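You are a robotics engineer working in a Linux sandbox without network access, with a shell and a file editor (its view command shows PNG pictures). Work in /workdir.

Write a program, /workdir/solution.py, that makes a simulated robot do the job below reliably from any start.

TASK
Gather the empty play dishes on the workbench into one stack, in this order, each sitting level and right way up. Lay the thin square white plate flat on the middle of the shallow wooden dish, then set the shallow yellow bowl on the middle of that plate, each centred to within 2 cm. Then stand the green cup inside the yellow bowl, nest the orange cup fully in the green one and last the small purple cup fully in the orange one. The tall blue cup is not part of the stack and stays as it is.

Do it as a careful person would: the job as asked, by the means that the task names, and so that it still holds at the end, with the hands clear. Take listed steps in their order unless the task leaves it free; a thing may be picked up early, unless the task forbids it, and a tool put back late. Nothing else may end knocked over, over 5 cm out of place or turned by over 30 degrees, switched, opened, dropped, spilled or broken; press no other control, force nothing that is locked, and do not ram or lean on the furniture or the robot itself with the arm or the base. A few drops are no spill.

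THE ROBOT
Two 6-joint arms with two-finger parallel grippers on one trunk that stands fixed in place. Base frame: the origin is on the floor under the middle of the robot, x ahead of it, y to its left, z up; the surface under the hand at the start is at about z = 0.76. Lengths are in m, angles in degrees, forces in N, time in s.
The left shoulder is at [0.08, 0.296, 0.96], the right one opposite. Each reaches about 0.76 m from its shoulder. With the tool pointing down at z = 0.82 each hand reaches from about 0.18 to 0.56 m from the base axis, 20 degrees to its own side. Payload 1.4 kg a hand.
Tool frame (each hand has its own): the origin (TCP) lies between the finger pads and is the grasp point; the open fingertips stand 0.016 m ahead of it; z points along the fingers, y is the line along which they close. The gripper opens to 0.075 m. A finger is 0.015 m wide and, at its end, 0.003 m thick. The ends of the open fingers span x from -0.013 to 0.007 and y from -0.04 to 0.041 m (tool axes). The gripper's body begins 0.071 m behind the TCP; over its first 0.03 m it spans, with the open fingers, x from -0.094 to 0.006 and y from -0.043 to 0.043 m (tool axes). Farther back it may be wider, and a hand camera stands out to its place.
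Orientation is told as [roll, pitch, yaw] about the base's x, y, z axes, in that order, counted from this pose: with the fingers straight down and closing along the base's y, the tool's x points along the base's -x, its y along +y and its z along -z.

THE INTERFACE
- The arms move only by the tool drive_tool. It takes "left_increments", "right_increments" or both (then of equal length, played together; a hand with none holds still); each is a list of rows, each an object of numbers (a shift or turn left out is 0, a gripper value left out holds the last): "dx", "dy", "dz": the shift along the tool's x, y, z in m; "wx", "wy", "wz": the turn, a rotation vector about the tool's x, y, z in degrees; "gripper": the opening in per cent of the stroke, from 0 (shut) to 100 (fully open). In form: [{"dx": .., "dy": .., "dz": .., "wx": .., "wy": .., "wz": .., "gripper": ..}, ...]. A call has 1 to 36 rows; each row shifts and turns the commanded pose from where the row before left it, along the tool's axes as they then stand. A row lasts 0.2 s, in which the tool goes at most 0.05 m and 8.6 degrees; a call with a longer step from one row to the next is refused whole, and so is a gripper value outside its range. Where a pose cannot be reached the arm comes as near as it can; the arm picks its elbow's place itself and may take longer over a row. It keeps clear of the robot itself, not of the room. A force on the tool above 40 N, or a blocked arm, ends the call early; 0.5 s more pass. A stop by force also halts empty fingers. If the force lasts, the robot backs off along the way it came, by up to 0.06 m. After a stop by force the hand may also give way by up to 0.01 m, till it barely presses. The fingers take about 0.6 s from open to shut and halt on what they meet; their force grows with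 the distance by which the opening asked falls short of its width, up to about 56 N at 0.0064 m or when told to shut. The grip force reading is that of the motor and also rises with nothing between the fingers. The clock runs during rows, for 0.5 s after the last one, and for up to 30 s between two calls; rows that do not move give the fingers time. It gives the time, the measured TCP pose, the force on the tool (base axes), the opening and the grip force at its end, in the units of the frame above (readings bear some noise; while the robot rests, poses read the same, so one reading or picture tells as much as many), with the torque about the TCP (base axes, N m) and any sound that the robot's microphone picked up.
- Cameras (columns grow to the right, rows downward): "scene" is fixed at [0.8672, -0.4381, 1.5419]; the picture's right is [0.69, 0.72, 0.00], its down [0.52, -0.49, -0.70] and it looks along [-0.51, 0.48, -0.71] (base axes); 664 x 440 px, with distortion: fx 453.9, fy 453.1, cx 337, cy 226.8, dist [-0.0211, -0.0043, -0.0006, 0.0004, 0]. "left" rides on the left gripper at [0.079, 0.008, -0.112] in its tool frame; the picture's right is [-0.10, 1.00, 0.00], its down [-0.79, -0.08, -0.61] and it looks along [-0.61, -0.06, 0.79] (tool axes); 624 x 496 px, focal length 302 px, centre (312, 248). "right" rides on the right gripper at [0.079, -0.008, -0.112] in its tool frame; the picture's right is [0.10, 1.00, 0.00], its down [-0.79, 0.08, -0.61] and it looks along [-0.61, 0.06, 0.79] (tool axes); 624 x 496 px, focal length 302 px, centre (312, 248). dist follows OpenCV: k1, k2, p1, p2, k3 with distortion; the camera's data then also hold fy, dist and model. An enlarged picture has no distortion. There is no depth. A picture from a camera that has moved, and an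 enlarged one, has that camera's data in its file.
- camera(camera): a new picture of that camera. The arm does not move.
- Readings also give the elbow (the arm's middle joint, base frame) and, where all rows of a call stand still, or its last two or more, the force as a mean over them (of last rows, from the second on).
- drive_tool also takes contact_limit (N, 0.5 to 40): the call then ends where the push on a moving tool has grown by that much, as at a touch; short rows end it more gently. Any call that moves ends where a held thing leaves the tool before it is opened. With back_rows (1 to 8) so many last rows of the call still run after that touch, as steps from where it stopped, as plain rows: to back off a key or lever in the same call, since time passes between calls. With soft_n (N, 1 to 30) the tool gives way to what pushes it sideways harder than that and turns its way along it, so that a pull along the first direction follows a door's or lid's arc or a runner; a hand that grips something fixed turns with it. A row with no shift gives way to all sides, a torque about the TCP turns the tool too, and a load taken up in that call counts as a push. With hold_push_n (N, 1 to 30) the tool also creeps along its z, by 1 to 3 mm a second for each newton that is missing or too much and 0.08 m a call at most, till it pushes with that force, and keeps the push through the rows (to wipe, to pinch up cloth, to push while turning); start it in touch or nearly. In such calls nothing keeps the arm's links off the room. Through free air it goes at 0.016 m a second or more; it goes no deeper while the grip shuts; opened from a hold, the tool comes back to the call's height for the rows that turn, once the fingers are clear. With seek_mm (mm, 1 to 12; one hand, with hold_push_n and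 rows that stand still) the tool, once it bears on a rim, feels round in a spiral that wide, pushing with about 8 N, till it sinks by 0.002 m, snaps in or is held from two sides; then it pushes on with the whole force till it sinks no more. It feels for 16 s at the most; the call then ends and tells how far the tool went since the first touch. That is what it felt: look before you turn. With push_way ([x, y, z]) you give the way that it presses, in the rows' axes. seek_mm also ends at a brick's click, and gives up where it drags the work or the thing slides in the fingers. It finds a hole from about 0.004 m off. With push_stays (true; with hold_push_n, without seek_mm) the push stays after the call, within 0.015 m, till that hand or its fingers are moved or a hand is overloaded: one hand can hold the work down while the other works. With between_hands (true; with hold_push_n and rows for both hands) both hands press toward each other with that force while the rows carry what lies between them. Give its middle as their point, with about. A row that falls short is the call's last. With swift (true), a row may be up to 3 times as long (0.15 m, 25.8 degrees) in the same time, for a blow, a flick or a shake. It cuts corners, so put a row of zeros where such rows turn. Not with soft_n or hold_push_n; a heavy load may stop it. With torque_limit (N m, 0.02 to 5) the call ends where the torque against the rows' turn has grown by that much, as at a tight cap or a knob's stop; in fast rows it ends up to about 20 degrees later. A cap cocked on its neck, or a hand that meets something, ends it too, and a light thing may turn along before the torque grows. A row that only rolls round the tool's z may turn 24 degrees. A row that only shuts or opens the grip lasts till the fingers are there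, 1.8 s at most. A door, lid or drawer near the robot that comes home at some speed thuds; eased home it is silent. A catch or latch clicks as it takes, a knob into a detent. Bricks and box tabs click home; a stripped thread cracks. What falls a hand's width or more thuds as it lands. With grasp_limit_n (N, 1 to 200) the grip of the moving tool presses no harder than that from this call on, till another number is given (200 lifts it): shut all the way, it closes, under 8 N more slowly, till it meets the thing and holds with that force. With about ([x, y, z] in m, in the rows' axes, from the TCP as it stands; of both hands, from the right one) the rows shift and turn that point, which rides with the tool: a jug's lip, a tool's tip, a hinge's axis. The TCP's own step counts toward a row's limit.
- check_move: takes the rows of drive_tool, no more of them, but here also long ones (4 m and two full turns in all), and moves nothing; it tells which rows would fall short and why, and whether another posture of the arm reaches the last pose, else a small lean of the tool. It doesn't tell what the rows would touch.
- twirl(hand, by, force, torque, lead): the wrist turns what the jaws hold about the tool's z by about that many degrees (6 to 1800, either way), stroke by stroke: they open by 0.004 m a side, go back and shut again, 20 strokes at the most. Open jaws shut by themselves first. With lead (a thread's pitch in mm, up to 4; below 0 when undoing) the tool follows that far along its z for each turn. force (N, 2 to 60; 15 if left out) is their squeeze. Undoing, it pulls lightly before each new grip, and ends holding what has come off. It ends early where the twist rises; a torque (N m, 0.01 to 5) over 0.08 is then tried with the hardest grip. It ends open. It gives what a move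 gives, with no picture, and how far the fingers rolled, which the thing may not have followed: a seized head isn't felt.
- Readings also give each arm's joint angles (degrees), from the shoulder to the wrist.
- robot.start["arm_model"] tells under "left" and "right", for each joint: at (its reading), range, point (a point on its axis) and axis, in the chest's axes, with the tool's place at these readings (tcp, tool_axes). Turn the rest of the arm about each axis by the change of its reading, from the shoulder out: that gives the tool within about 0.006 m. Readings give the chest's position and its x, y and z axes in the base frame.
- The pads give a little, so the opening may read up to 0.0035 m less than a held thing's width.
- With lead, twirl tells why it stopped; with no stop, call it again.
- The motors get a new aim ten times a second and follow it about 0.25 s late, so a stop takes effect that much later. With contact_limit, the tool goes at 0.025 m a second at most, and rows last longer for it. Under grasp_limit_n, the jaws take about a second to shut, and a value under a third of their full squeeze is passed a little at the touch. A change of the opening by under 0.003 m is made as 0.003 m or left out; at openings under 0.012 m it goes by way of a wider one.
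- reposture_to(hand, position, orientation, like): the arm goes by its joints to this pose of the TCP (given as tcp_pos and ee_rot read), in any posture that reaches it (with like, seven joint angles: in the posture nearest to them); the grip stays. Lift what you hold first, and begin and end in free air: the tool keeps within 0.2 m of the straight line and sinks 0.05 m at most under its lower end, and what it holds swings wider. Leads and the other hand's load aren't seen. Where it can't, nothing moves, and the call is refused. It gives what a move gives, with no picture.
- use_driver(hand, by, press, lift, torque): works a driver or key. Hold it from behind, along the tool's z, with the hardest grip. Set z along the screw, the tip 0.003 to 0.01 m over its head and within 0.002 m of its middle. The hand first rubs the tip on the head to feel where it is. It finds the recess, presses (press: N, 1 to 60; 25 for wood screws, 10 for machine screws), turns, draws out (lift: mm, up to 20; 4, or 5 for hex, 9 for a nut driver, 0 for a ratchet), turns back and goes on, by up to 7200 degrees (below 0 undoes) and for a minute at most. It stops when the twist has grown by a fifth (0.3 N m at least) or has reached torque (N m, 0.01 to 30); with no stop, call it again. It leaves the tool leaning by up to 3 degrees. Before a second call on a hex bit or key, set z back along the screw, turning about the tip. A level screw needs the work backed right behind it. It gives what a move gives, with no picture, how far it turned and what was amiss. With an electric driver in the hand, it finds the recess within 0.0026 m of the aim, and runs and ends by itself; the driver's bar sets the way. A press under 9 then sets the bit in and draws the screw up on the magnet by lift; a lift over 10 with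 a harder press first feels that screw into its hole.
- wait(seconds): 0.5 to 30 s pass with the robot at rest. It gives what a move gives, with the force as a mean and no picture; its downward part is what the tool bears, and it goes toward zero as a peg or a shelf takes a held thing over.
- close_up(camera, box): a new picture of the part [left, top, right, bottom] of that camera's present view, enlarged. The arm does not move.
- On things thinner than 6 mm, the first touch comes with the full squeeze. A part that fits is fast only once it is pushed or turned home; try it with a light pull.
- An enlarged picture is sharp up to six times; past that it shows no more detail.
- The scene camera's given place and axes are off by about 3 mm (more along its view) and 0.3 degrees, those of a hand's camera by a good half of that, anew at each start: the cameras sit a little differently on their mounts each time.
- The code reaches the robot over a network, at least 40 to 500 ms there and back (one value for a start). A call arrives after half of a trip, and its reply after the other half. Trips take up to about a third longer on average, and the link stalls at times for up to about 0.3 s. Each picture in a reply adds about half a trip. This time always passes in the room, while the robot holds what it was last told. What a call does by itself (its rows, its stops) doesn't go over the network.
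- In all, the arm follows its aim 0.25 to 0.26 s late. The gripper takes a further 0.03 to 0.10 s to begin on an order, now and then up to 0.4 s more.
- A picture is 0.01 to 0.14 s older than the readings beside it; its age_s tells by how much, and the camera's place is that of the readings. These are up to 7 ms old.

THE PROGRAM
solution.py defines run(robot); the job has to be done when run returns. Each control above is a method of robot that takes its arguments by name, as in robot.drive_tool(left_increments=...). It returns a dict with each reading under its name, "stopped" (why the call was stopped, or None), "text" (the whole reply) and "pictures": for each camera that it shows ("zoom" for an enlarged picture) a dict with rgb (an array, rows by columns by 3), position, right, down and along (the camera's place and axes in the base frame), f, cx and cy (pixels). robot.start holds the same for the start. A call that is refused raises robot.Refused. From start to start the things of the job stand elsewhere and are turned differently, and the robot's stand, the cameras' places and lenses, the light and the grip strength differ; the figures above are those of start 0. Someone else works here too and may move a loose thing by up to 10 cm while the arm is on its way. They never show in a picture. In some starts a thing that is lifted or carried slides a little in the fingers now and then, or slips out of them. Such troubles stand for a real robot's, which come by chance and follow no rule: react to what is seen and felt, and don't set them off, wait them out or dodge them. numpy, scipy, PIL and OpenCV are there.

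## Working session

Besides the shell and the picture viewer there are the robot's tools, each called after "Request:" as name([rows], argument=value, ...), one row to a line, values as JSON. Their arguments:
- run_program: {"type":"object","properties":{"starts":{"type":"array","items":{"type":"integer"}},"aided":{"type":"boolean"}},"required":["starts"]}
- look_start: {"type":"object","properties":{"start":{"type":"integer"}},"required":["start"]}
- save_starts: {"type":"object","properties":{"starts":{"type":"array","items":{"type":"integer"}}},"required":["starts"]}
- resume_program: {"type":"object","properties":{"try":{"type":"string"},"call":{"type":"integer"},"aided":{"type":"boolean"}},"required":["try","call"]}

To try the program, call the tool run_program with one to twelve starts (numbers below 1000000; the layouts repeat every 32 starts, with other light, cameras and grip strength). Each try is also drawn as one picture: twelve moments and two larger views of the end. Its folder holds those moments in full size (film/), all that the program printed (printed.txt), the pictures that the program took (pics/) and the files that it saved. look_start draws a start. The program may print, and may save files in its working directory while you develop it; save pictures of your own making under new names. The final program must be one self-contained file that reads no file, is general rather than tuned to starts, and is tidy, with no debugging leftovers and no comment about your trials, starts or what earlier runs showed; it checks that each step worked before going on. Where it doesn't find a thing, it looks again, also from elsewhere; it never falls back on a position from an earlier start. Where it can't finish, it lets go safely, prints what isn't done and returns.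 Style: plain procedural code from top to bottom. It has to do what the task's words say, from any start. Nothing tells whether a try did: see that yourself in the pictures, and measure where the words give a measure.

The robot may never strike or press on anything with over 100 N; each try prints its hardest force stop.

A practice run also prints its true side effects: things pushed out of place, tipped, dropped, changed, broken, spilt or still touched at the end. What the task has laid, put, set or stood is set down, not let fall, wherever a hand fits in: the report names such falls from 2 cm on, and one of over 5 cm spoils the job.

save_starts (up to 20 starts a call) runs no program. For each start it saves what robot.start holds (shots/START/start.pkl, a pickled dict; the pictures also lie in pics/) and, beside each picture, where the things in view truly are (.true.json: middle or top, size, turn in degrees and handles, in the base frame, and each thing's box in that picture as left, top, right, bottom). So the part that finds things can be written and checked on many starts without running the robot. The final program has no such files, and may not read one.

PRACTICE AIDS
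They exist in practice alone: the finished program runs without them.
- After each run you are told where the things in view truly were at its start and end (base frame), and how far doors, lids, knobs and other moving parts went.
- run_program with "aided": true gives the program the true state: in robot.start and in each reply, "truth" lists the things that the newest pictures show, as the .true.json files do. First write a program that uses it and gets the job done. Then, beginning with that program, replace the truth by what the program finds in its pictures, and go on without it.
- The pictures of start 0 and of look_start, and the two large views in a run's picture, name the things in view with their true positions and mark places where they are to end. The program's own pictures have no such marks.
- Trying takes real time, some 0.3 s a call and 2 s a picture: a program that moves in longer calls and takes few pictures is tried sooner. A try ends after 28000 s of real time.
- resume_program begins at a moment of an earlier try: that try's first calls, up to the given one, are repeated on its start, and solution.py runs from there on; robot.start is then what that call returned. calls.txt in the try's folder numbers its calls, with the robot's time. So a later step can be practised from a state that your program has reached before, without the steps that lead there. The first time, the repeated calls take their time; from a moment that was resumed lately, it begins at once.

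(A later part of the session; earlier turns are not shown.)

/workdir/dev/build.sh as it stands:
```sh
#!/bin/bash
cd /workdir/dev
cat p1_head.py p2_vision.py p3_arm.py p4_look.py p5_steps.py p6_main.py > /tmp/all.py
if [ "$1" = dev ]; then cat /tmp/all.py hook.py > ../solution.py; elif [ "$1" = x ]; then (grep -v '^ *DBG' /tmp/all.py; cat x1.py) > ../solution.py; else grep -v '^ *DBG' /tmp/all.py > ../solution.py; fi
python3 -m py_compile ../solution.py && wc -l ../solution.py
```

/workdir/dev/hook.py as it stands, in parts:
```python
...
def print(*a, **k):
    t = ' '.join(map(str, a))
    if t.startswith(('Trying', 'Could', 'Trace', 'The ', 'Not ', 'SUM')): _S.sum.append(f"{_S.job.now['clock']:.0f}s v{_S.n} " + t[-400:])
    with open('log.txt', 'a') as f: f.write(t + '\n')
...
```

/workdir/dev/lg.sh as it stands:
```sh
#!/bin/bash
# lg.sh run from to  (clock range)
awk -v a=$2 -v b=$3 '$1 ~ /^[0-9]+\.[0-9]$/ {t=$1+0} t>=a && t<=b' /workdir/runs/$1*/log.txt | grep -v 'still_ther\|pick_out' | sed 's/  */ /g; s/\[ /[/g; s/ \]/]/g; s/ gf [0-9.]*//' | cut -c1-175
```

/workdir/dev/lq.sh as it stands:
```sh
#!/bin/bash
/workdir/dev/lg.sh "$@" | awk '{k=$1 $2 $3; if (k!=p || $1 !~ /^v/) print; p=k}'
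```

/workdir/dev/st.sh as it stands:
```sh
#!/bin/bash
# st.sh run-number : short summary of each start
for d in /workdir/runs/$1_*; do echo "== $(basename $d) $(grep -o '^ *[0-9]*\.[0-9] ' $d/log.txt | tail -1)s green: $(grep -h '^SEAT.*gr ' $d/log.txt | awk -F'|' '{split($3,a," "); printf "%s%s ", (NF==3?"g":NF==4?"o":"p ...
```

Request:
run_program(starts=[224,261,231,232,233,235,248,252,253,254], aided=true)

```text
start 224: the program ran to its end; ended at 421 s after 214 calls; force stops 0; side effects: none; picture: runs/054_start224/film.png
truly, at the start (base frame, m): art tile middle [0.55, -0.25, 0.862], turned 90.0 degrees; coin dish middle [0.529, 0.137, 0.766], turned 78.0 degrees; bubble trough middle [0.577, 0.416, 0.781], turned 52.0 degrees; big nesting cup middle [0.402, 0.419, 0.79], turned 53.0 degrees; bubble cup top [0.577, 0.416, 0.764], turned 52.0 degrees; middle nesting cup middle [0.393, 0.041, 0.788], turned 172.0 degrees; nest cup top [0.402, 0.419, 0.764], turned 53.0 degrees; small nesting cup middle [0.445, 0.303, 0.786], turned 153.0 degrees; nest cup top [0.393, 0.041, 0.764], turned 172.0 degrees; plastic cup middle [0.55, -0.25, 0.81], turned 90.0 degrees; rechargeable cell middle [0.647, -0.345, 0.791], turned -90.0 degrees; game disc middle [0.69, 0.266, 0.791], turned -90.0 degrees; cell tester test button middle [0.66, -0.25, 0.789], slid to -0.0 (shut 0.0, open 0.003); rechargeable cell middle [0.689, -0.345, 0.791], turned -90.0 degrees; disc stand middle [0.69, 0.266, 0.778], turned 90.0 degrees
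truly, at the end (base frame, m): art tile middle [0.526, 0.131, 0.766], turned 83.0 degrees; coin dish middle [0.529, 0.137, 0.766], turned 78.0 degrees; bubble trough middle [0.519, 0.133, 0.789], turned -11.0 degrees; big nesting cup middle [0.519, 0.132, 0.807], turned 111.0 degrees; bubble cup top [0.519, 0.133, 0.772], turned -11.0 degrees; middle nesting cup middle [0.518, 0.132, 0.809], turned -171.0 degrees; nest cup top [0.519, 0.133, 0.78], turned 111.0 degrees; small nesting cup middle [0.519, 0.132, 0.811], turned 122.0 degrees; nest cup top [0.517, 0.133, 0.785], turned -171.0 degrees
truly, parts that move: cell tester test button slides from 0 (shut) to 3 (open) mm: -0 at the start, -0 to -0 on the way, -0 at the end; disc polisher lid turns from 0 (shut) to 100 (open) degrees: -0 at the start, -0 to -0 on the way, -0 at the end; disc polisher crank turns from 0 (shut) to 360 (open) degrees: 0 at the start, 0 to 0 on the way, 0 at the end; counting coin bank reset button slides from 0 (shut) to 3 (open) mm: -0 at the start, -0 to -0 on the way, -0 at the end; cell tester contact flap turns from 0 (shut) to 115 (open) degrees: -0 at the start, -0 to -0 on the way, -0 at the end; orange bench drawer slides from 0 (shut) to 400 (open) mm: 0 at the start, 0 to 0 on the way, 0 at the end; toy safe number button slides from 0 (shut) to 3 (open) mm: -0 at the start, -0 to -0 on the way, -0 at the end
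237s v44 Trying again: the orange is not where it was.
420s v75 The stack is complete.

start 261: the program ran to its end; ended at 315 s after 190 calls; force stops 0; side effects: none; picture: runs/054_start261/film.png
truly, at the start (base frame, m): art tile middle [0.6, -0.25, 0.862], turned 90.0 degrees; coin dish middle [0.552, 0.117, 0.766], turned 8.0 degrees; bubble trough middle [0.565, 0.394, 0.781], turned -78.0 degrees; big nesting cup middle [0.433, 0.398, 0.79], turned -66.0 degrees; middle nesting cup middle [0.412, 0.178, 0.788], turned 12.0 degrees; nest cup top [0.433, 0.398, 0.764], turned -66.0 degrees; small nesting cup middle [0.489, 0.279, 0.786], turned 23.0 degrees; nest cup top [0.412, 0.178, 0.764], turned 12.0 degrees; plastic cup middle [0.6, -0.25, 0.81], turned 90.0 degrees
truly, at the end (base frame, m): art tile middle [0.559, 0.11, 0.766], turned -163.0 degrees; coin dish middle [0.552, 0.117, 0.766], turned 8.0 degrees; bubble trough middle [0.561, 0.111, 0.789], turned -84.0 degrees; big nesting cup middle [0.561, 0.112, 0.806], turned -11.0 degrees; bubble cup top [0.561, 0.111, 0.772], turned -84.0 degrees; middle nesting cup middle [0.56, 0.112, 0.808], turned 78.0 degrees; nest cup top [0.561, 0.11, 0.78], turned -11.0 degrees; small nesting cup middle [0.561, 0.113, 0.81], turned 64.0 degrees; nest cup top [0.561, 0.11, 0.784], turned 78.0 degrees
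truly, parts that move: cell tester test button slides from 0 (shut) to 3 (open) mm: -0 at the start, -0 to -0 on the way, -0 at the end; cell tester contact flap turns from 0 (shut) to 115 (open) degrees: -0 at the start, -0 to -0 on the way, -0 at the end; disc polisher crank turns from 0 (shut) to 360 (open) degrees: 0 at the start, 0 to 0 on the way, 0 at the end; disc polisher lid turns from 0 (shut) to 100 (open) degrees: -0 at the start, -0 to -0 on the way, -0 at the end; orange bench drawer slides from 0 (shut) to 400 (open) mm: 0 at the start, 0 to 0 on the way, 0 at the end; circuit board contact flap turns from 0 (shut) to 115 (open) degrees: -0 at the start, -0 to -0 on the way, -0 at the end; toy safe number button slides from 0 (shut) to 3 (open) mm: -0 at the start, -0 to -0 on the way, -0 at the end; counting coin bank reset button slides from 0 (shut) to 3 (open) mm: -0 at the start, -0 to -0 on the way, -0 at the end
314s v57 The stack is complete.

start 231: the program ran to its end; ended at 487 s after 273 calls; force stops 0; side effects: none; picture: runs/054_start231/film.png
truly, at the start (base frame, m): art tile middle [0.5, -0.25, 0.862], turned 90.0 degrees; coin dish middle [0.46, -0.084, 0.766], turned 90.0 degrees; bubble trough middle [0.479, 0.067, 0.781], turned -67.0 degrees; big nesting cup middle [0.331, 0.151, 0.79], turned 25.0 degrees; bubble cup top [0.479, 0.067, 0.764], turned -67.0 degrees; middle nesting cup middle [0.315, -0.09, 0.788], turned 138.0 degrees; nest cup top [0.331, 0.151, 0.764], turned 25.0 degrees; small nesting cup middle [0.317, 0.033, 0.786], turned 2.0 degrees; nest cup top [0.315, -0.09, 0.764], turned 138.0 degrees; plastic cup middle [0.5, -0.25, 0.81], turned 90.0 degrees; rechargeable cell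 middle [0.597, -0.345, 0.791], turned -90.0 degrees; game disc middle [0.64, 0.066, 0.791], turned -90.0 degrees; disc stand middle [0.64, 0.066, 0.778], turned 90.0 degrees; circuit board contact flap middle [0.66, -0.452, 0.83], turned to -0.0 degrees (shut 0.0, open 115.0)
truly, at the end (base frame, m): art tile middle [0.456, -0.081, 0.766], turned 83.0 degrees; coin dish middle [0.46, -0.083, 0.766], turned 90.0 degrees; bubble trough middle [0.454, -0.085, 0.789], turned -131.0 degrees; big nesting cup middle [0.454, -0.084, 0.807], turned 20.0 degrees; bubble cup top [0.454, -0.085, 0.772], turned -131.0 degrees; middle nesting cup middle [0.454, -0.084, 0.809], turned 167.0 degrees; nest cup top [0.454, -0.085, 0.78], turned 20.0 degrees; small nesting cup middle [0.454, -0.082, 0.811], turned -9.0 degrees; nest cup top [0.454, -0.085, 0.784], turned 167.0 degrees; plastic cup middle [0.501, -0.252, 0.81], turned 91.0 degrees
truly, parts that move: circuit board contact flap turns from 0 (shut) to 115 (open) degrees: -0 at the start, -0 to -0 on the way, -0 at the end; cell tester test button slides from 0 (shut) to 3 (open) mm: -0 at the start, -0 to -0 on the way, -0 at the end; disc polisher crank turns from 0 (shut) to 360 (open) degrees: 0 at the start, 0 to 0 on the way, 0 at the end; cell tester contact flap turns from 0 (shut) to 115 (open) degrees: -0 at the start, -0 to -0 on the way, -0 at the end; disc polisher lid turns from 0 (shut) to 100 (open) degrees: -0 at the start, -0 to -0 on the way, -0 at the end; orange bench drawer slides from 0 (shut) to 400 (open) mm: 0 at the start, 0 to 0 on the way, 0 at the end
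486s v89 The stack is complete.

start 232: the program ran to its end; ended at 352 s after 207 calls; force stops 0; side effects: none; picture: runs/054_start232/film.png
truly, at the start (base frame, m): art tile middle [0.6, -0.2, 0.862], turned 90.0 degrees; coin dish middle [0.534, 0.059, 0.766], turned 13.0 degrees; bubble trough middle [0.598, 0.389, 0.781], turned -162.0 degrees; big nesting cup middle [0.442, 0.508, 0.79], turned -49.0 degrees; bubble cup top [0.598, 0.389, 0.764], turned -162.0 degrees; middle nesting cup middle [0.452, 0.352, 0.788], turned -173.0 degrees; nest cup top [0.442, 0.508, 0.764], turned -49.0 degrees; small nesting cup middle [0.543, 0.273, 0.786], turned 90.0 degrees; nest cup top [0.452, 0.352, 0.764], turned -173.0 degrees; plastic cup middle [0.6, -0.2, 0.81], turned 90.0 degrees; rechargeable cell middle [0.697, -0.295, 0.791], turned -90.0 degrees; cell tester test button middle [0.71, -0.2, 0.789], slid to -0.0 (shut 0.0, open 0.003); rechargeable cell middle [0.739, -0.295, 0.791], turned -90.0 degrees; circuit board contact flap middle [0.76, -0.402, 0.83], turned to -0.0 degrees (shut 0.0, open 115.0); cell rack middle [0.76, -0.295, 0.769], turned -90.0 degrees; cell tester middle [0.75, -0.2, 0.798], turned -90.0 degrees
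truly, at the end (base frame, m): art tile middle [0.541, 0.064, 0.766], turned 97.0 degrees; coin dish middle [0.534, 0.059, 0.766], turned 13.0 degrees; bubble trough middle [0.547, 0.062, 0.789], turned 164.0 degrees; big nesting cup middle [0.547, 0.062, 0.807], turned -64.0 degrees; bubble cup top [0.547, 0.062, 0.772], turned 164.0 degrees; middle nesting cup middle [0.549, 0.062, 0.809], turned 102.0 degrees; nest cup top [0.547, 0.062, 0.781], turned -64.0 degrees; small nesting cup middle [0.55, 0.062, 0.811], turned 100.0 degrees; nest cup top [0.548, 0.062, 0.784], turned 102.0 degrees
truly, parts that move: cell tester test button slides from 0 (shut) to 3 (open) mm: -0 at the start, -0 to -0 on the way, -0 at the end; circuit board contact flap turns from 0 (shut) to 115 (open) degrees: -0 at the start, -0 to -0 on the way, -0 at the end; disc polisher lid turns from 0 (shut) to 100 (open) degrees: -0 at the start, -0 to -0 on the way, -0 at the end; disc polisher crank turns from 0 (shut) to 360 (open) degrees: 0 at the start, 0 to 0 on the way, 0 at the end; counting coin bank reset button slides from 0 (shut) to 3 (open) mm: -0 at the start, -0 to -0 on the way, -0 at the end; cell tester contact flap turns from 0 (shut) to 115 (open) degrees: -0 at the start, -0 to -0 on the way, -0 at the end; orange bench drawer slides from 0 (shut) to 400 (open) mm: 0 at the start, 0 to 0 on the way, 0 at the end; toy safe number button slides from 0 (shut) to 3 (open) mm: -0 at the start, -0 to -0 on the way, -0 at the end
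351s v60 The stack is complete.

start 233: the program ran to its end; ended at 397 s after 193 calls; force stops 0; side effects: none; picture: runs/054_start233/film.png
truly, at the start (base frame, m): art tile middle [0.55, -0.25, 0.862], turned 90.0 degrees; coin dish middle [0.53, -0.009, 0.766], turned 162.0 degrees; bubble trough middle [0.554, 0.225, 0.781], turned 170.0 degrees; big nesting cup middle [0.428, 0.395, 0.79], turned -7.0 degrees; bubble cup top [0.554, 0.225, 0.764], turned 170.0 degrees; middle nesting cup middle [0.392, 0.166, 0.788], turned 35.0 degrees; nest cup top [0.428, 0.395, 0.764], turned -7.0 degrees; small nesting cup middle [0.367, 0.296, 0.786], turned -4.0 degrees; nest cup top [0.392, 0.166, 0.764], turned 35.0 degrees; plastic cup middle [0.55, -0.25, 0.81], turned 90.0 degrees; rechargeable cell middle [0.647, -0.345, 0.791], turned -90.0 degrees; game disc middle [0.69, 0.276, 0.791], turned -90.0 degrees
truly, at the end (base frame, m): art tile middle [0.528, -0.001, 0.766], turned 64.0 degrees; coin dish middle [0.53, -0.009, 0.766], turned 162.0 degrees; bubble trough middle [0.534, -0.005, 0.789], turned 137.0 degrees; big nesting cup middle [0.533, -0.004, 0.807], turned 38.0 degrees; bubble cup top [0.534, -0.005, 0.772], turned 137.0 degrees; middle nesting cup middle [0.533, -0.004, 0.809], turned 124.0 degrees; nest cup top [0.534, -0.005, 0.78], turned 38.0 degrees; small nesting cup middle [0.533, -0.004, 0.811], turned -134.0 degrees; nest cup top [0.534, -0.005, 0.784], turned 124.0 degrees
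truly, parts that move: disc polisher lid turns from 0 (shut) to 100 (open) degrees: -0 at the start, -0 to -0 on the way, -0 at the end; disc polisher crank turns from 0 (shut) to 360 (open) degrees: 0 at the start, 0 to 0 on the way, 0 at the end; counting coin bank reset button slides from 0 (shut) to 3 (open) mm: -0 at the start, -0 to -0 on the way, -0 at the end; toy safe number button slides from 0 (shut) to 3 (open) mm: -0 at the start, -0 to -0 on the way, -0 at the end; cell tester test button slides from 0 (shut) to 3 (open) mm: -0 at the start, -0 to -0 on the way, -0 at the end; cell tester contact flap turns from 0 (shut) to 115 (open) degrees: -0 at the start, -0 to -0 on the way, -0 at the end; toy safe door turns from 0 (shut) to 110 (open) degrees: 0 at the start, 0 to 0 on the way, 0 at the end; circuit board contact flap turns from 0 (shut) to 115 (open) degrees: -0 at the start, -0 to -0 on the way, -0 at the end
29s v9 Trying again: the plate is not where it was.
395s v60 The stack is complete.

start 235: the program ran to its end; ended at 379 s after 211 calls; force stops 0; side effects: none; picture: runs/054_start235/film.png
truly, at the start (base frame, m): art tile middle [0.55, -0.25, 0.862], turned 90.0 degrees; coin dish middle [0.506, 0.174, 0.766], turned -94.0 degrees; bubble trough middle [0.549, 0.31, 0.781], turned -177.0 degrees; big nesting cup middle [0.409, 0.329, 0.79], turned -169.0 degrees; bubble cup top [0.549, 0.31, 0.764], turned -177.0 degrees; middle nesting cup middle [0.372, 0.087, 0.788], turned 46.0 degrees; nest cup top [0.409, 0.329, 0.764], turned -169.0 degrees; small nesting cup middle [0.376, 0.229, 0.786], turned 152.0 degrees; nest cup top [0.372, 0.087, 0.764], turned 46.0 degrees; plastic cup middle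 [0.55, -0.25, 0.81], turned 90.0 degrees; rechargeable cell middle [0.647, -0.345, 0.791], turned -90.0 degrees; game disc middle [0.69, 0.249, 0.791], turned -90.0 degrees; disc stand middle [0.69, 0.249, 0.778], turned 90.0 degrees; disc polisher lid middle [0.706, 0.069, 0.849], turned to -0.0 degrees (shut 0.0, open 100.0); cell tester test button middle [0.66, -0.25, 0.789], slid to -0.0 (shut 0.0, open 0.003); rechargeable cell middle [0.689, -0.345, 0.791], turned -90.0 degrees
truly, at the end (base frame, m): art tile middle [0.51, 0.167, 0.766], turned -180.0 degrees; coin dish middle [0.506, 0.174, 0.766], turned -94.0 degrees; bubble trough middle [0.509, 0.17, 0.789], turned 178.0 degrees; big nesting cup middle [0.51, 0.171, 0.807], turned -146.0 degrees; middle nesting cup middle [0.511, 0.171, 0.809], turned 120.0 degrees; small nesting cup middle [0.512, 0.172, 0.81], turned -10.0 degrees
truly, parts that move: disc polisher lid turns from 0 (shut) to 100 (open) degrees: -0 at the start, -0 to -0 on the way, -0 at the end; cell tester test button slides from 0 (shut) to 3 (open) mm: -0 at the start, -0 to -0 on the way, -0 at the end; disc polisher crank turns from 0 (shut) to 360 (open) degrees: 0 at the start, 0 to 0 on the way, 0 at the end; counting coin bank reset button slides from 0 (shut) to 3 (open) mm: -0 at the start, -0 to -0 on the way, -0 at the end; toy safe number button slides from 0 (shut) to 3 (open) mm: -0 at the start, -0 to -0 on the way, -0 at the end; cell tester contact flap turns from 0 (shut) to 115 (open) degrees: -0 at the start, -0 to -0 on the way, -0 at the end; orange bench drawer slides from 0 (shut) to 400 (open) mm: 0 at the start, 0 to 0 on the way, 0 at the end
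379s v71 The stack is complete.

start 248: the program ran to its end; ended at 420 s after 224 calls; force stops 0; side effects: none; picture: runs/054_start248/film.png
truly, at the start (base frame, m): art tile middle [0.5, -0.25, 0.862], turned 90.0 degrees; coin dish middle [0.538, -0.052, 0.766], turned 76.0 degrees; bubble trough middle [0.556, 0.201, 0.781], turned -168.0 degrees; big nesting cup middle [0.466, 0.338, 0.79], turned 159.0 degrees; bubble cup top [0.556, 0.201, 0.764], turned -168.0 degrees; middle nesting cup middle [0.323, -0.086, 0.788], turned 112.0 degrees; nest cup top [0.466, 0.338, 0.764], turned 159.0 degrees; small nesting cup middle [0.406, 0.131, 0.786], turned 9.0 degrees; nest cup top [0.323, -0.086, 0.764], turned 112.0 degrees; plastic cup middle [0.5, -0.25, 0.81], turned 90.0 degrees; rechargeable cell middle [0.597, -0.345, 0.791], turned -90.0 degrees; circuit board contact flap middle [0.66, -0.452, 0.83], turned to -0.0 degrees (shut 0.0, open 115.0); rechargeable cell middle [0.639, -0.345, 0.791], turned -90.0 degrees; cell tester test button middle [0.61, -0.25, 0.789], slid to -0.0 (shut 0.0, open 0.003); game disc middle [0.699, 0.13, 0.791], turned -90.0 degrees
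truly, at the end (base frame, m): art tile middle [0.545, -0.054, 0.766], turned 71.0 degrees; coin dish middle [0.538, -0.052, 0.766], turned 76.0 degrees; bubble trough middle [0.542, -0.056, 0.789], turned 148.0 degrees; big nesting cup middle [0.542, -0.056, 0.807], turned 31.0 degrees; middle nesting cup middle [0.543, -0.055, 0.809], turned -161.0 degrees; nest cup top [0.542, -0.056, 0.781], turned 31.0 degrees; small nesting cup middle [0.544, -0.055, 0.811], turned -17.0 degrees; nest cup top [0.543, -0.055, 0.785], turned -161.0 degrees; plastic cup middle [0.5, -0.25, 0.81], turned 90.0 degrees
truly, parts that move: circuit board contact flap turns from 0 (shut) to 115 (open) degrees: -0 at the start, -0 to -0 on the way, -0 at the end; cell tester test button slides from 0 (shut) to 3 (open) mm: -0 at the start, -0 to -0 on the way, -0 at the end; disc polisher lid turns from 0 (shut) to 100 (open) degrees: -0 at the start, -0 to -0 on the way, -0 at the end; counting coin bank reset button slides from 0 (shut) to 3 (open) mm: -0 at the start, -0 to -0 on the way, -0 at the end; disc polisher crank turns from 0 (shut) to 360 (open) degrees: 0 at the start, 0 to 0 on the way, 0 at the end; cell tester contact flap turns from 0 (shut) to 115 (open) degrees: -0 at the start, -0 to -0 on the way, -0 at the end; orange bench drawer slides from 0 (shut) to 400 (open) mm: 0 at the start, 0 to 0 on the way, 0 at the end; toy safe number button slides from 0 (shut) to 3 (open) mm: -0 at the start, -0 to -0 on the way, -0 at the end
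419s v79 The stack is complete.

start 252: the program ran to its end; ended at 358 s after 209 calls; force stops 0; side effects: none; picture: runs/054_start252/film.png
truly, at the start (base frame, m): art tile middle [0.55, -0.2, 0.862], turned 90.0 degrees; coin dish middle [0.515, 0.125, 0.766], turned 83.0 degrees; bubble trough middle [0.549, 0.376, 0.781], turned 80.0 degrees; big nesting cup middle [0.438, 0.495, 0.79], turned 10.0 degrees; bubble cup top [0.549, 0.376, 0.764], turned 80.0 degrees; middle nesting cup middle [0.365, 0.189, 0.788], turned 129.0 degrees; nest cup top [0.438, 0.495, 0.764], turned 10.0 degrees; small nesting cup middle [0.429, 0.343, 0.786], turned 93.0 degrees; nest cup top [0.365, 0.189, 0.764], turned 129.0 degrees; plastic cup middle [0.55, -0.2, 0.81], turned 90.0 degrees; rechargeable cell middle [0.647, -0.295, 0.791], turned -90.0 degrees; cell tester test button middle [0.66, -0.2, 0.789], slid to -0.0 (shut 0.0, open 0.003); rechargeable cell middle [0.689, -0.295, 0.791], turned -90.0 degrees; circuit board contact flap middle [0.71, -0.402, 0.83], turned to -0.0 degrees (shut 0.0, open 115.0); cell rack middle [0.71, -0.295, 0.769], turned -90.0 degrees; cell tester middle [0.7, -0.2, 0.798], turned -90.0 degrees
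truly, at the end (base frame, m): art tile middle [0.515, 0.127, 0.766], turned 164.0 degrees; coin dish middle [0.515, 0.126, 0.766], turned 82.0 degrees; bubble trough middle [0.516, 0.128, 0.789], turned 16.0 degrees; big nesting cup middle [0.516, 0.128, 0.807], turned -41.0 degrees; middle nesting cup middle [0.517, 0.128, 0.809], turned -134.0 degrees; small nesting cup middle [0.516, 0.129, 0.811], turned 46.0 degrees
truly, parts that move: cell tester test button slides from 0 (shut) to 3 (open) mm: -0 at the start, -0 to -0 on the way, -0 at the end; circuit board contact flap turns from 0 (shut) to 115 (open) degrees: -0 at the start, -0 to -0 on the way, -0 at the end; disc polisher lid turns from 0 (shut) to 100 (open) degrees: -0 at the start, -0 to -0 on the way, -0 at the end; disc polisher crank turns from 0 (shut) to 360 (open) degrees: 0 at the start, 0 to 0 on the way, 0 at the end; counting coin bank reset button slides from 0 (shut) to 3 (open) mm: -0 at the start, -0 to -0 on the way, -0 at the end; cell tester contact flap turns from 0 (shut) to 115 (open) degrees: -0 at the start, -0 to -0 on the way, -0 at the end; toy safe number button slides from 0 (shut) to 3 (open) mm: -0 at the start, -0 to -0 on the way, -0 at the end; toy safe door turns from 0 (shut) to 110 (open) degrees: 0 at the start, 0 to 0 on the way, 0 at the end
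358s v68 The stack is complete.

start 253: the program ran to its end; ended at 465 s after 249 calls; force stops 0; side effects: none; picture: runs/054_start253/film.png
truly, at the start (base frame, m): art tile middle [0.6, -0.2, 0.862], turned 90.0 degrees; coin dish middle [0.633, -0.042, 0.766], turned -62.0 degrees; bubble trough middle [0.661, 0.323, 0.781], turned 0.0 degrees; big nesting cup middle [0.466, 0.274, 0.79], turned 54.0 degrees; bubble cup top [0.661, 0.323, 0.764], turned 0.0 degrees; middle nesting cup middle [0.426, -0.017, 0.788], turned -35.0 degrees; small nesting cup middle [0.406, 0.155, 0.786], turned 95.0 degrees; nest cup top [0.426, -0.017, 0.764], turned -35.0 degrees; plastic cup middle [0.6, -0.2, 0.81], turned 90.0 degrees
truly, at the end (base frame, m): art tile middle [0.634, -0.035, 0.766], turned 107.0 degrees; coin dish middle [0.632, -0.042, 0.766], turned -62.0 degrees; bubble trough middle [0.633, -0.039, 0.789], turned -13.0 degrees; big nesting cup middle [0.632, -0.039, 0.807], turned 4.0 degrees; middle nesting cup middle [0.632, -0.039, 0.809], turned 15.0 degrees; small nesting cup middle [0.631, -0.04, 0.81], turned 96.0 degrees; nest cup top [0.633, -0.039, 0.784], turned 15.0 degrees
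truly, parts that move: disc polisher lid turns from 0 (shut) to 100 (open) degrees: -0 at the start, -0 to -0 on the way, -0 at the end; disc polisher crank turns from 0 (shut) to 360 (open) degrees: 0 at the start, 0 to 0 on the way, 0 at the end; counting coin bank reset button slides from 0 (shut) to 3 (open) mm: -0 at the start, -0 to -0 on the way, -0 at the end; cell tester test button slides from 0 (shut) to 3 (open) mm: -0 at the start, -0 to -0 on the way, -0 at the end; cell tester contact flap turns from 0 (shut) to 115 (open) degrees: -0 at the start, -0 to -0 on the way, -0 at the end; orange bench drawer slides from 0 (shut) to 400 (open) mm: 0 at the start, 0 to 0 on the way, 0 at the end; toy safe number button slides from 0 (shut) to 3 (open) mm: -0 at the start, -0 to -0 on the way, -0 at the end; toy safe door turns from 0 (shut) to 110 (open) degrees: 0 at the start, 0 to 0 on the way, 0 at the end
211s v36 Trying again: the green is not where it was.
386s v66 Trying again: the green is not in the fingers.
464s v78 The stack is complete.

start 254: the program ran to its end; ended at 420 s after 211 calls; force stops 0; side effects: none; picture: runs/054_start254/film.png
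truly, at the start (base frame, m): art tile middle [0.6, -0.25, 0.862], turned 90.0 degrees; coin dish middle [0.559, -0.088, 0.766], turned -3.0 degrees; bubble trough middle [0.599, 0.193, 0.781], turned -11.0 degrees; big nesting cup middle [0.488, 0.325, 0.79], turned 70.0 degrees; bubble cup top [0.599, 0.193, 0.764], turned -11.0 degrees; middle nesting cup middle [0.424, -0.091, 0.788], turned 80.0 degrees; nest cup top [0.488, 0.325, 0.764], turned 70.0 degrees; small nesting cup middle [0.414, 0.191, 0.786], turned 13.0 degrees; nest cup top [0.424, -0.091, 0.764], turned 80.0 degrees; plastic cup middle [0.6, -0.25, 0.81], turned 90.0 degrees
truly, at the end (base frame, m): art tile middle [0.553, -0.085, 0.766], turned 76.0 degrees; coin dish middle [0.559, -0.087, 0.766], turned -3.0 degrees; bubble trough middle [0.554, -0.087, 0.789], turned -55.0 degrees; big nesting cup middle [0.554, -0.087, 0.807], turned 104.0 degrees; bubble cup top [0.554, -0.087, 0.772], turned -55.0 degrees; middle nesting cup middle [0.554, -0.089, 0.809], turned 151.0 degrees; nest cup top [0.555, -0.087, 0.781], turned 104.0 degrees; small nesting cup middle [0.552, -0.09, 0.811], turned 19.0 degrees
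truly, parts that move: cell tester test button slides from 0 (shut) to 3 (open) mm: -0 at the start, -0 to -0 on the way, -0 at the end; circuit board contact flap turns from 0 (shut) to 115 (open) degrees: -0 at the start, -0 to -0 on the way, -0 at the end; cell tester contact flap turns from 0 (shut) to 115 (open) degrees: -0 at the start, -0 to -0 on the way, -0 at the end; disc polisher crank turns from 0 (shut) to 360 (open) degrees: 0 at the start, 0 to 0 on the way, 0 at the end; disc polisher lid turns from 0 (shut) to 100 (open) degrees: -0 at the start, -0 to -0 on the way, -0 at the end; orange bench drawer slides from 0 (shut) to 400 (open) mm: 0 at the start, 0 to 0 on the way, 0 at the end; toy safe number button slides from 0 (shut) to 3 (open) mm: -0 at the start, -0 to -0 on the way, -0 at the end; toy safe door turns from 0 (shut) to 110 (open) degrees: 0 at the start, 0 to 0 on the way, 0 at the end
364s v63 Trying again: the green is not where it was.
419s v71 The stack is complete.
```

```bash
cd /workdir/dev; ./st.sh 054; ./lq.sh 054_start253 372 392 | cut -c1-140; echo; ./lq.sh 054_start254 355 367 | cut -c1-140; echo; ./lg.sh 054_start233 20 30 | cut -c1-140
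```

```text
== 054_start224  420.1 s green: g1.5/1d g1.4/1d o3.9/3d o0.9/2d p1.3/2d 
pl 7/7mm 0.0/0d | bo 6/7mm 0.0/0d | gr 0/1mm 1.3/2d | or 2/1mm 1.3/2d z0 | pu 1/1mm 1.3/2d z0
== 054_start231  486.1 s green: g6.8/7d g1.7/2d o4.6/4d o3.9/3d o2.1/3d p1.7/2d 
pl 5/4mm 0.0/0d | bo 4/4mm 0.0/0d | gr 0/1mm 1.7/2d | or 0/0mm 1.7/2d z-0 | pu 1/2mm 1.7/2d z0
== 054_start232  351.0 s green: g1.8/1d o0.8/2d p0.8/2d 
pl 8/9mm 0.0/0d | bo 7/6mm 0.0/0d | gr 0/0mm 0.8/2d | or 1/2mm 0.8/2d z0 | pu 1/1mm 0.8/2d z0
== 054_start233  395.4 s green: g2.1/2d o2.0/2d p1.9/2d 
pl 7/8mm 0.0/0d | bo 6/7mm 0.0/0d | gr 0/1mm 1.9/2d | or 0/0mm 1.9/2d z0 | pu 1/0mm 1.9/2d z0
== 054_start235  378.7 s green: g5.9/7d g2.5/2d o1.3/2d p1.3/2d 
pl 7/8mm 0.0/0d | bo 2/3mm 0.0/0d | gr 0/1mm 1.3/2d | or 1/1mm 1.3/2d z0 | pu 2/1mm 1.3/2d z0
== 054_start248  419.0 s green: g4.5/3d g2.0/0d o1.5/0d p1.1/0d 
pl 6/7mm 0.0/0d | bo 3/4mm 0.0/0d | gr 0/0mm 1.1/0d | or 1/1mm 1.1/0d z0 | pu 1/1mm 1.1/0d z-0
== 054_start252  357.7 s green: g2.5/3d o5.6/6d o1.0/1d p1.0/1d 
pl 1/1mm 0.0/0d | bo 2/1mm 0.0/0d | gr 0/0mm 1.0/1d | or 1/1mm 1.0/1d z0 | pu 1/1mm 1.0/1d z0
== 054_start253  464.2 s green: g3.5/3d o3.7/3d o4.0/3d p4.3/3d 
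pl 8/7mm 0.0/0d | bo 4/4mm 0.0/0d | gr 1/1mm 4.3/3d | or 0/0mm 4.3/3d z0 | pu 1/1mm 4.3/3d z0
== 054_start254  419.1 s green: g3.1/3d o2.3/1d o2.2/1d p2.8/2d 
pl 2/6mm 0.0/0d | bo 4/2mm 0.0/0d | gr 1/0mm 2.8/2d | or 2/2mm 2.8/2d z0 | pu 2/2mm 2.8/2d z0
== 054_start261  314.4 s green: g1.2/1d o3.3/4d p3.4/5d 
pl 10/10mm 0.0/0d | bo 2/2mm 0.0/0d | gr 1/1mm 3.4/5d | or 1/1mm 3.4/5d z0 | pu 1/1mm 3.4/5d z0
 373.6 pinch_vessel:grip r rows 5 at [624.2 -81.7 835.4] miss [0.8 0.5 2.2] F [3. 1.6 -1.2] open 8.3 q [24 51 78 0 -18 21] 
 v064 check_hold green a 1.00 s 0.22 dp [1.6 0.6 0.2] dr [1.4 0.6 -0.9] | true [638. -45. 806.] tilt 6 err [-6.5 1.2 1.7]
 v064 sight bowl a 0.84 s 0.81 dp [3.7 -0. 1.1] dr [-0.1 -2.2 15.2] | true [639. -44. 788.] tilt 0 err [-5.6 0.8 1.6]
 error right [-8.5 3. 2.7] [0.8 -0.3 -0.1]
 error right [-7.3 2.8 2.7] [0.8 -0.3 -0.1]
 376.0 straighten_cups:reach r rows 6 at [620.1 -72.7 839.9] miss [-0.7 -2.3 -1.8] F [-5.5 -3.3 0.2] open 8.3 q [26 52 73 7 -21 20] 
 377.2 straighten_cups:reach r rows 3 at [620.8 -70.8 841.4] miss [-0. -0.4 -0.3] F [-5.6 -3.2 -0.6] open 8.3 q [26 53 72 8 -20 20] 
 v065 check_hold green a 0.64 s 0.35 dp [-0.2 0.4 -3.] dr [-0.1 0.4 3.5] | true [634. -39. 810.] tilt 2 err [-7.4 4.7 -2.]
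 v065 sight bowl a 0.82 s 0.79 dp [0.1 -2.5 -0.7] dr [0.2 0.2 15.8] | true [635. -40. 788.] tilt 0 err [-8.1 3.2 -0.2]
 error right [-7.6 5.5 3.4] [0.6 -0.5 -0.1]
 379.3 ease_into_bowl:reach r rows 3 at [620.3 -70.6 840.6] miss [-0.3 0.4 -3.9] F [5.5 3.2 -2.] open 8.3 q [26 53 73 7 -20 21] 
 380.5 ease_into_bowl:reach r rows 3 at [620.2 -70.2 844.4] miss [-0.4 0.8 -0.1] F [4.4 3. -1.9] open 8.3 q [25 52 74 6 -19 20] 
 v066 check_hold green a 0.38 s 0.39 dp [0.2 -0.1 2.5] dr [0.1 -0. -1.] | true [633. -37. 812.] tilt 3 err [-6.7 3.5 2.]
 382.2 straighten_cups:let_go r rows 2 at [620.2 -70.2 844.5] miss [-0.4 0.8 0.] F [5.2 4.2 -2.3] open 8.3 q [25 52 74 6 -19 20] 
 383.9 straighten_cups:let_go r rows 2 at [618.7 -70.1 842.7] miss [-1.9 0.9 -1.8] F [-0.9 -0.1 -0.4] open 30.2 q [25 52 74 7 -20 20] 
 385.8 straighten_cups:let_go r rows 6 at [620.3 -70.3 887.7] miss [1.6 -0.2 5.] F [0.3 0.3 -1.9] open 30.2 q [25 48 72 12 -19 20] 
Trying again: the green is not in the fingers.

 357.1 pinch_vessel:grip r rows 5 at [386.1 198.1 816.3] miss [0. 2.6 -0.] F [-1.5 -3.5 -0.1] open 3.4 q [56 51 77 5 13 -17] 
 359.0 take_vessel:drive r rows 5 at [384.5 196.9 839.1] miss [-1.6 -1.2 -2.2] F [1.1 1.4 -1.8] open 3.4 q [56 48 76 9 13 -17] 
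 v062 check_hold purple a 0.98 s 0.81 dp [1.8 8.7 2.2] dr [0.1 -3.5 14.7] | true [413. 199. 809.] tilt 4 err [-0.7 1. 1.9]
 364.2 stack_vessel:travel r rows 18 at [467.4 8.6 914.9] miss [-0.5 0.2 2.6] F [-1.3 -0.9 -1.1] open 3.4 q [43 27 91 22 -20 26] 
 v063 check_hold purple a 0.94 s 0.82 dp [0.1 -0.6 0.1] dr [-0.3 0.1 1.6] | true [471. -11. 888.] tilt 1 err [9.7 -3.5 -2.9]
 v063 sight green a 0.70 s 0.62 dp [12.7 -5.7 -1.1] dr [-1.7 -0.5 1.1] | true [554. -87. 807.] tilt 1 err [13.2 -1.6 -0.5]
Trying again: the green is not where it was.

 24.6 take_plate:travel l rows 36 at [620.6 103.6 998.9] miss [156.9 281.2 21.9] F [-2.1 2.1 1.1] open 75.0 q [-29 32 88 -5 21 59] 
 28.9 take_plate:travel l rows 17 at [465.3 -177.6 980.9] miss [1.6 -0. 3.9] F [-0.4 0.6 1.3] open 75.0 q [-61 46 91 -40 31 86] 
 v009 sight plate a 0.11 s 0.92 dp [4. 0.1 7.5] dr [-0.4 -0.5 1.2] | true [550. -250. 862.] tilt 0 err [2.9 11.1 7.5]
 v009 sight plate a 0.85 s 0.75 dp [-13.1 -21.1 32.6] dr [-3.3 -1. -0.6] | true [550. -250. 862.] tilt 0 err [-14.2 -10. 32.6]
 v009 sight plate a 0.85 s 0.75 dp [-13.1 -21.1 32.6] dr [-3.3 -1. -0.6] | true [550. -250. 862.] tilt 0 err [-14.2 -10. 32.6]
 v009 sight plate a 0.31 s 0.88 dp [16.6 -6. 41.9] dr [-0.7 -1.3 0.1] | true [550. -250. 862.] tilt 0 err [15.4 5. 41.9]
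 v009 sight plate a 0.87 s 0.75 dp [-12.7 -21.9 32.3] dr [-3.4 -1.2 -0.7] | true [550. -250. 862.] tilt 0 err [-13.9 -10.7 32.3]
Trying again: the plate is not where it was.
```

```bash
cd /workdir/dev; ./build.sh; cd ..; awk 'length>120{print FILENAME":"NR": "length}' solution.py; grep -n 'DBG\|open(\|pickle\|truth' solution.py; python3 - <<'E'
import ast,re
src=open('/workdir/solution.py').read(); t=ast.parse(src)
names=[n.name for n in t.body if isinstance(n,(ast.FunctionDef,ast.ClassDef))]+[x.id for n in t.body if isinstance(n,ast.Assign) for x in ast.walk(n) if isinstance(x,ast.Name) and isinstance(x.ctx,ast.Store)]
print('unused:',[n for n in names if len(re.findall(r'\b%s\b'%n,src))<2])
for f in t.body:
    if isinstance(f,ast.FunctionDef):
        st={x.id for x in ast.walk(f) if isinstance(x,ast.Name) and isinstance(x.ctx,ast.Store)}|{a.arg for a in f.args.args}
        ld={x.id for x in ast.walk(f) if isinstance(x,ast.Name) and isinstance(x.ctx,ast.Load)}
        if st-ld-{'_'}: print(f.name,st-ld-{'_'})
E
```

```text
1572 ../solution.py
unused: []
```

```bash
cd /workdir; ls dev; wc -l solution.py; grep -n "0.04" dev/p4_look.py; cat dev/build.sh
```

```text
bench.py
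bench2.py
bench3.py
build.sh
col.py
common.py
e1.py
e2.py
e3.py
ed.py
f.png
fails.py
fing.py
g.png
hook.py
hs.py
kin.py
l.png
lg.sh
lib0.py
lq.sh
p1_head.py
p2_vision.py
p3_arm.py
p4_look.py
p5_steps.py
p6_main.py
reach.py
reach2.py
scene0.png
scene1.png
scene2.png
scene3.png
show.py
st.sh
t1.py
t10.py
t11.py
t12.py
t13.py
t14.py
t15.py
t16.py
t17.py
t18.py
t19.py
t2.py
t20.py
t21.py
t22.py
t23.py
t24.py
t25.py
t26.py
t27.py
t28.py
t29.py
t3.py
t30.py
t31.py
t32.py
t33.py
t34.py
t35.py
t36.py
t37.py
t38.py
t39.py
t4.py
t5.py
t6.py
t7.py
t8.py
t9.py
v.py
v1
v2
vis1.py
x1.py
z.png
zoom.py
zoomfit.py
1572 solution.py
87:        firm = fit(view, held.kind, expected, (0.0004, 0.0004, 0.3, 0.5), others)
106:    for start in [known] + (search_across(view, group, others, 0.04, 3) if wide else []):
112:    if not sure or np.linalg.norm(pose[0] - known[0]) > 0.04:
138:        places += [(SEATS[kind], near(job.things["dish"][0], 0.04))]
#!/bin/bash
cd /workdir/dev
cat p1_head.py p2_vision.py p3_arm.py p4_look.py p5_steps.py p6_main.py > /tmp/all.py
if [ "$1" = dev ]; then cat /tmp/all.py hook.py > ../solution.py; elif [ "$1" = x ]; then (grep -v '^ *DBG' /tmp/all.py; cat x1.py) > ../solution.py; else grep -v '^ *DBG' /tmp/all.py > ../solution.py; fi
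python3 -m py_compile ../solution.py && wc -l ../solution.py
```

```bash
cd /workdir; cat dev/p4_look.py
```

```text
# ---------------------------------------------------------------- looking

def cover(view, points, margin):
    """Mark what lies behind the hull of these points as not to be trusted."""
    if ((points - view["pos"]) @ view["axes"][2]).min() > 0.01:
        hull = cv2.convexHull(np.clip(project(view, points), -5000, 5000).astype(np.int32))
        cv2.fillConvexPoly(view["free"], hull, 0)
        cv2.polylines(view["free"], [hull], True, 0, 2 * margin)


def cover_hand(job, view, hand, margin):
    pose = tool(job, hand)
    half = job.now[hand + "_opening"] / 2
    for side in (1, -1):
        cuts = [[(x, side * (half + y), z) for x in (low, high) for y in (0, thick)] for z, low, high, thick in FINGER]
        for near, far in zip(cuts, cuts[1:]):
            cover(view, placed(pose, np.array(near + far)), margin)
    body = [(x, y, z) for x in (-0.094, 0.007) for y in (-0.05, 0.05) for z in (-0.071, -0.1)]
    cover(view, placed(pose, np.array(body)), margin)


def hand_view(job, hand):
    """A new picture of a hand's camera."""
    job.now.update(job.robot.camera(camera=hand))
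    picture = job.now["pictures"][hand]
    job.gain[hand] = colour_gain(picture, job.gain[hand])
    view = make_view(picture, job.gain[hand])
    shift, lean = job.error[hand]
    p = read_pose(job, hand)[0]
    view["pos"] = p + shift + lean @ (view["pos"] - p)
    view["axes"] = view["axes"] @ lean.T
    cover_hand(job, view, hand, 6)
    return view


def scene_view(job, around=None):
    """A new picture of the scene camera, enlarged around a place if one is given."""
    if around is None:
        job.now.update(job.robot.camera(camera="scene"))
        job.scene = view = make_view(job.now["pictures"]["scene"], job.gain["scene"])
    else:
        size = np.array(job.scene["free"].shape[::-1])
        half = size / size[1] * 0.11 * job.scene["f"] / np.linalg.norm(around - job.eye)
        middle = np.clip(project(job.scene, around), half, size - half)
        job.now.update(job.robot.close_up(camera="scene", box=np.r_[middle - half, middle + half].astype(int).tolist()))
        view = make_view(job.now["pictures"]["zoom"], job.gain["scene"])
    for hand in SHOULDERS:
        cover_hand(job, view, hand, int(0.004 * view["f"]))
        centres, radii = arm_shape(hand, tool(job, hand), 0.0)
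        for centre, radius in zip(centres[18:], radii[18:]):
            cover(view, centre + radius * ring(12) @ view["axes"], int(0.004 * view["f"]))
    return view


def occluders(job, kind):
    others = {other: pose for other, pose in job.things.items() if other != kind}
    if job.held is not None and job.held.kind != kind:
        others[job.held.kind] = compose(tool(job, job.held.hand), job.held.pose)
    return list(others.items())


def near(p, distance):
    return p[0] - distance, p[0] + distance, p[1] - distance, p[1] + distance


def convincing(agree, seen, least_seen=0.3):
    return seen > least_seen and agree > 0.55


def check_hold(job, view):
    """Measure where the held vessel sits in the fingers, in which it may have slid or swung.
    A swing cannot be told from a rim that is seen edge-on while the foot is out of sight."""
    held = job.held
    hand_pose, others = tool(job, held.hand), occluders(job, held.kind)
    expected, pads = compose(hand_pose, held.pose), placed(hand_pose, 0.01 * UP)
    rim, foot = np.split(placed(expected, corners(held.kind)), 2)
    blind = unit(view["pos"] - rim.mean(0))[2] < 0.25 and hidden(view, foot, others).mean() > 0.7
    spread = 0.004, 0.004, 0.7 if blind and held.measured else 5, 10
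    best = expected, 0.0, 0.0
    for swing in np.radians([0] if blind else [0, 8, -8, 16, -16, 26, -26]):
        if best[1] < 0.85:
            swung = compose((pads, turn(swing * hand_pose[1][:, 1])), shifted(expected, -pads))
            best = max(best, fit(view, held.kind, swung, spread, others), key=agreement)
    if held.measured:
        firm = fit(view, held.kind, expected, (0.0004, 0.0004, 0.3, 0.5), others)
        best = firm if firm[1] > best[1] - 0.08 else best
    pose, agree, seen = best
    if not convincing(agree, seen, 0.2):
        raise Trouble(f"the {held.kind} is not in the fingers")
    held.pose, held.measured = compose(inverse(hand_pose), pose), True


def sight(job, hand, kind, wide):
    """Look at a standing piece with the hand's camera.  How it seems shifted and tilted tells
    how far the hand is from its reading."""
    view = hand_view(job, hand)
    if job.held is not None:
        check_hold(job, view)
    known, others = job.things[kind], occluders(job, kind)
    spread = (0.012, 0.012, 3, 5) if wide else (0.001, 0.003, 0.5, 0.5) if kind == "plate" else (0.004, 0.003, 1.5, 5)
    group = [(kind, known)] + [(other, pose) for other, pose in job.things.items()
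                               if other not in (kind, "dish") and np.linalg.norm((pose[0] - known[0])[:2]) < 0.03]
    fits = []
    for start in [known] + (search_across(view, group, others, 0.04, 3) if wide else []):
        move = compose(start, inverse(known))
        moved = [(other, compose(move, pose) if other in job.things else pose) for other, pose in others]
        fits.append(fit(view, kind, known, spread, moved, start))
    pose, agree, seen = max(fits, key=agreement)
    sure = convincing(agree, seen, 0.18 if agree > 0.75 else 0.3) if wide else agree > 0.45 and seen > 0.15
    if not sure or np.linalg.norm(pose[0] - known[0]) > 0.04:
        raise Trouble(f"the {kind} is not where it was")
    if kind in ROUND:
        job.things[kind] = known = known[0], levelling(pose[1][:, 2], known[1][:, 2]) @ pose[1]
    correct(job, hand, compose(known, compose(inverse(pose), tool(job, hand))))


def plausible(view, kind, pose):
    """Whether a plate up in the air has something dark and bluish under it, and a dish is not just
    the edge of the box."""
    if pose[0][2] == PERCH:
        wall = pose[0] + 0.022 * unit((view["pos"] - pose[0]) * [1, 1, 0]) - np.linspace(0.02, 0.09, 15)[:, None] * UP
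        wall = wall[~hidden(view, wall, [("plate", pose)])]
        if len(wall) < 3:
            return True
        face, cup = median_colour(view, placed(pose, 0.02 * ring(8))), median_colour(view, wall)
        return cup[0] < 0.7 * face[0] and cup[2] > 0.85 * cup[1]
    floor = project(view, placed(pose, 0.035 * ring(16))[None])
    return kind != "dish" or sample(colour_mask(view, "box"), floor).mean() < 0.5


def pick_out(job, view, kind):
    """Search a whole picture for a piece that stands level where such a piece may stand.
    A hand's camera is trusted only for what it sees steeply."""
    places = [(PERCH if kind == "plate" else BENCH, AREA)]
    if kind != "dish" and "dish" in job.things:
        places += [(SEATS[kind], near(job.things["dish"][0], 0.04))]
    from_afar = view is job.scene
    # Other white things on the bench have corners, too.
    best = 0.7 if kind == "plate" and from_afar else 0.0, None
    for z, area in places:
        for start, score in search(view, kind, z, area, 30 if kind == "plate" else 6):
            by_obstacle = gaps(job, np.r_[start[0][:2], BENCH + 0.08][None], 0.0, job.things) < 0.02
            grazing = not from_afar and unit(view["pos"] - start[0])[2] < 0.6
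            if score < 0.2 or by_obstacle or grazing or not plausible(view, kind, start):
                continue
            close = scene_view(job, start[0] + 0.02 * UP) if from_afar else view
            pose, agree, seen = fit(close, kind, start, (0.01, 0.001, 0.3, 15), occluders(job, kind))
            if convincing(agree, seen, 0.4) and agree > best[0]:
                best = agree, upright(*pose[0][:2], z, yaw_of(pose[1]))
            if best[0] > 0.8:
                return best[1]
    return best[1]


def find(job, kind):
    """Search for a piece with the scene camera and then with the hands' cameras from several places."""
    job.things.pop(kind, None)
    pose = pick_out(job, job.scene, kind)
    for hand in SHOULDERS:
        for swing in (-40, -10, 25):
            if pose is None and job.held is None:
                make_room(job, hand)
                joints = np.array([swing * np.sign(SHOULDERS[hand][1]), 5, 82, 84, 0, 0])
                travel(job, hand, arm_at(hand, joints)[0], STROKE)
                pose = pick_out(job, hand_view(job, hand), kind)
    if pose is None:
        raise Trouble(f"the {kind} is not found")
    job.things[kind] = pose
```

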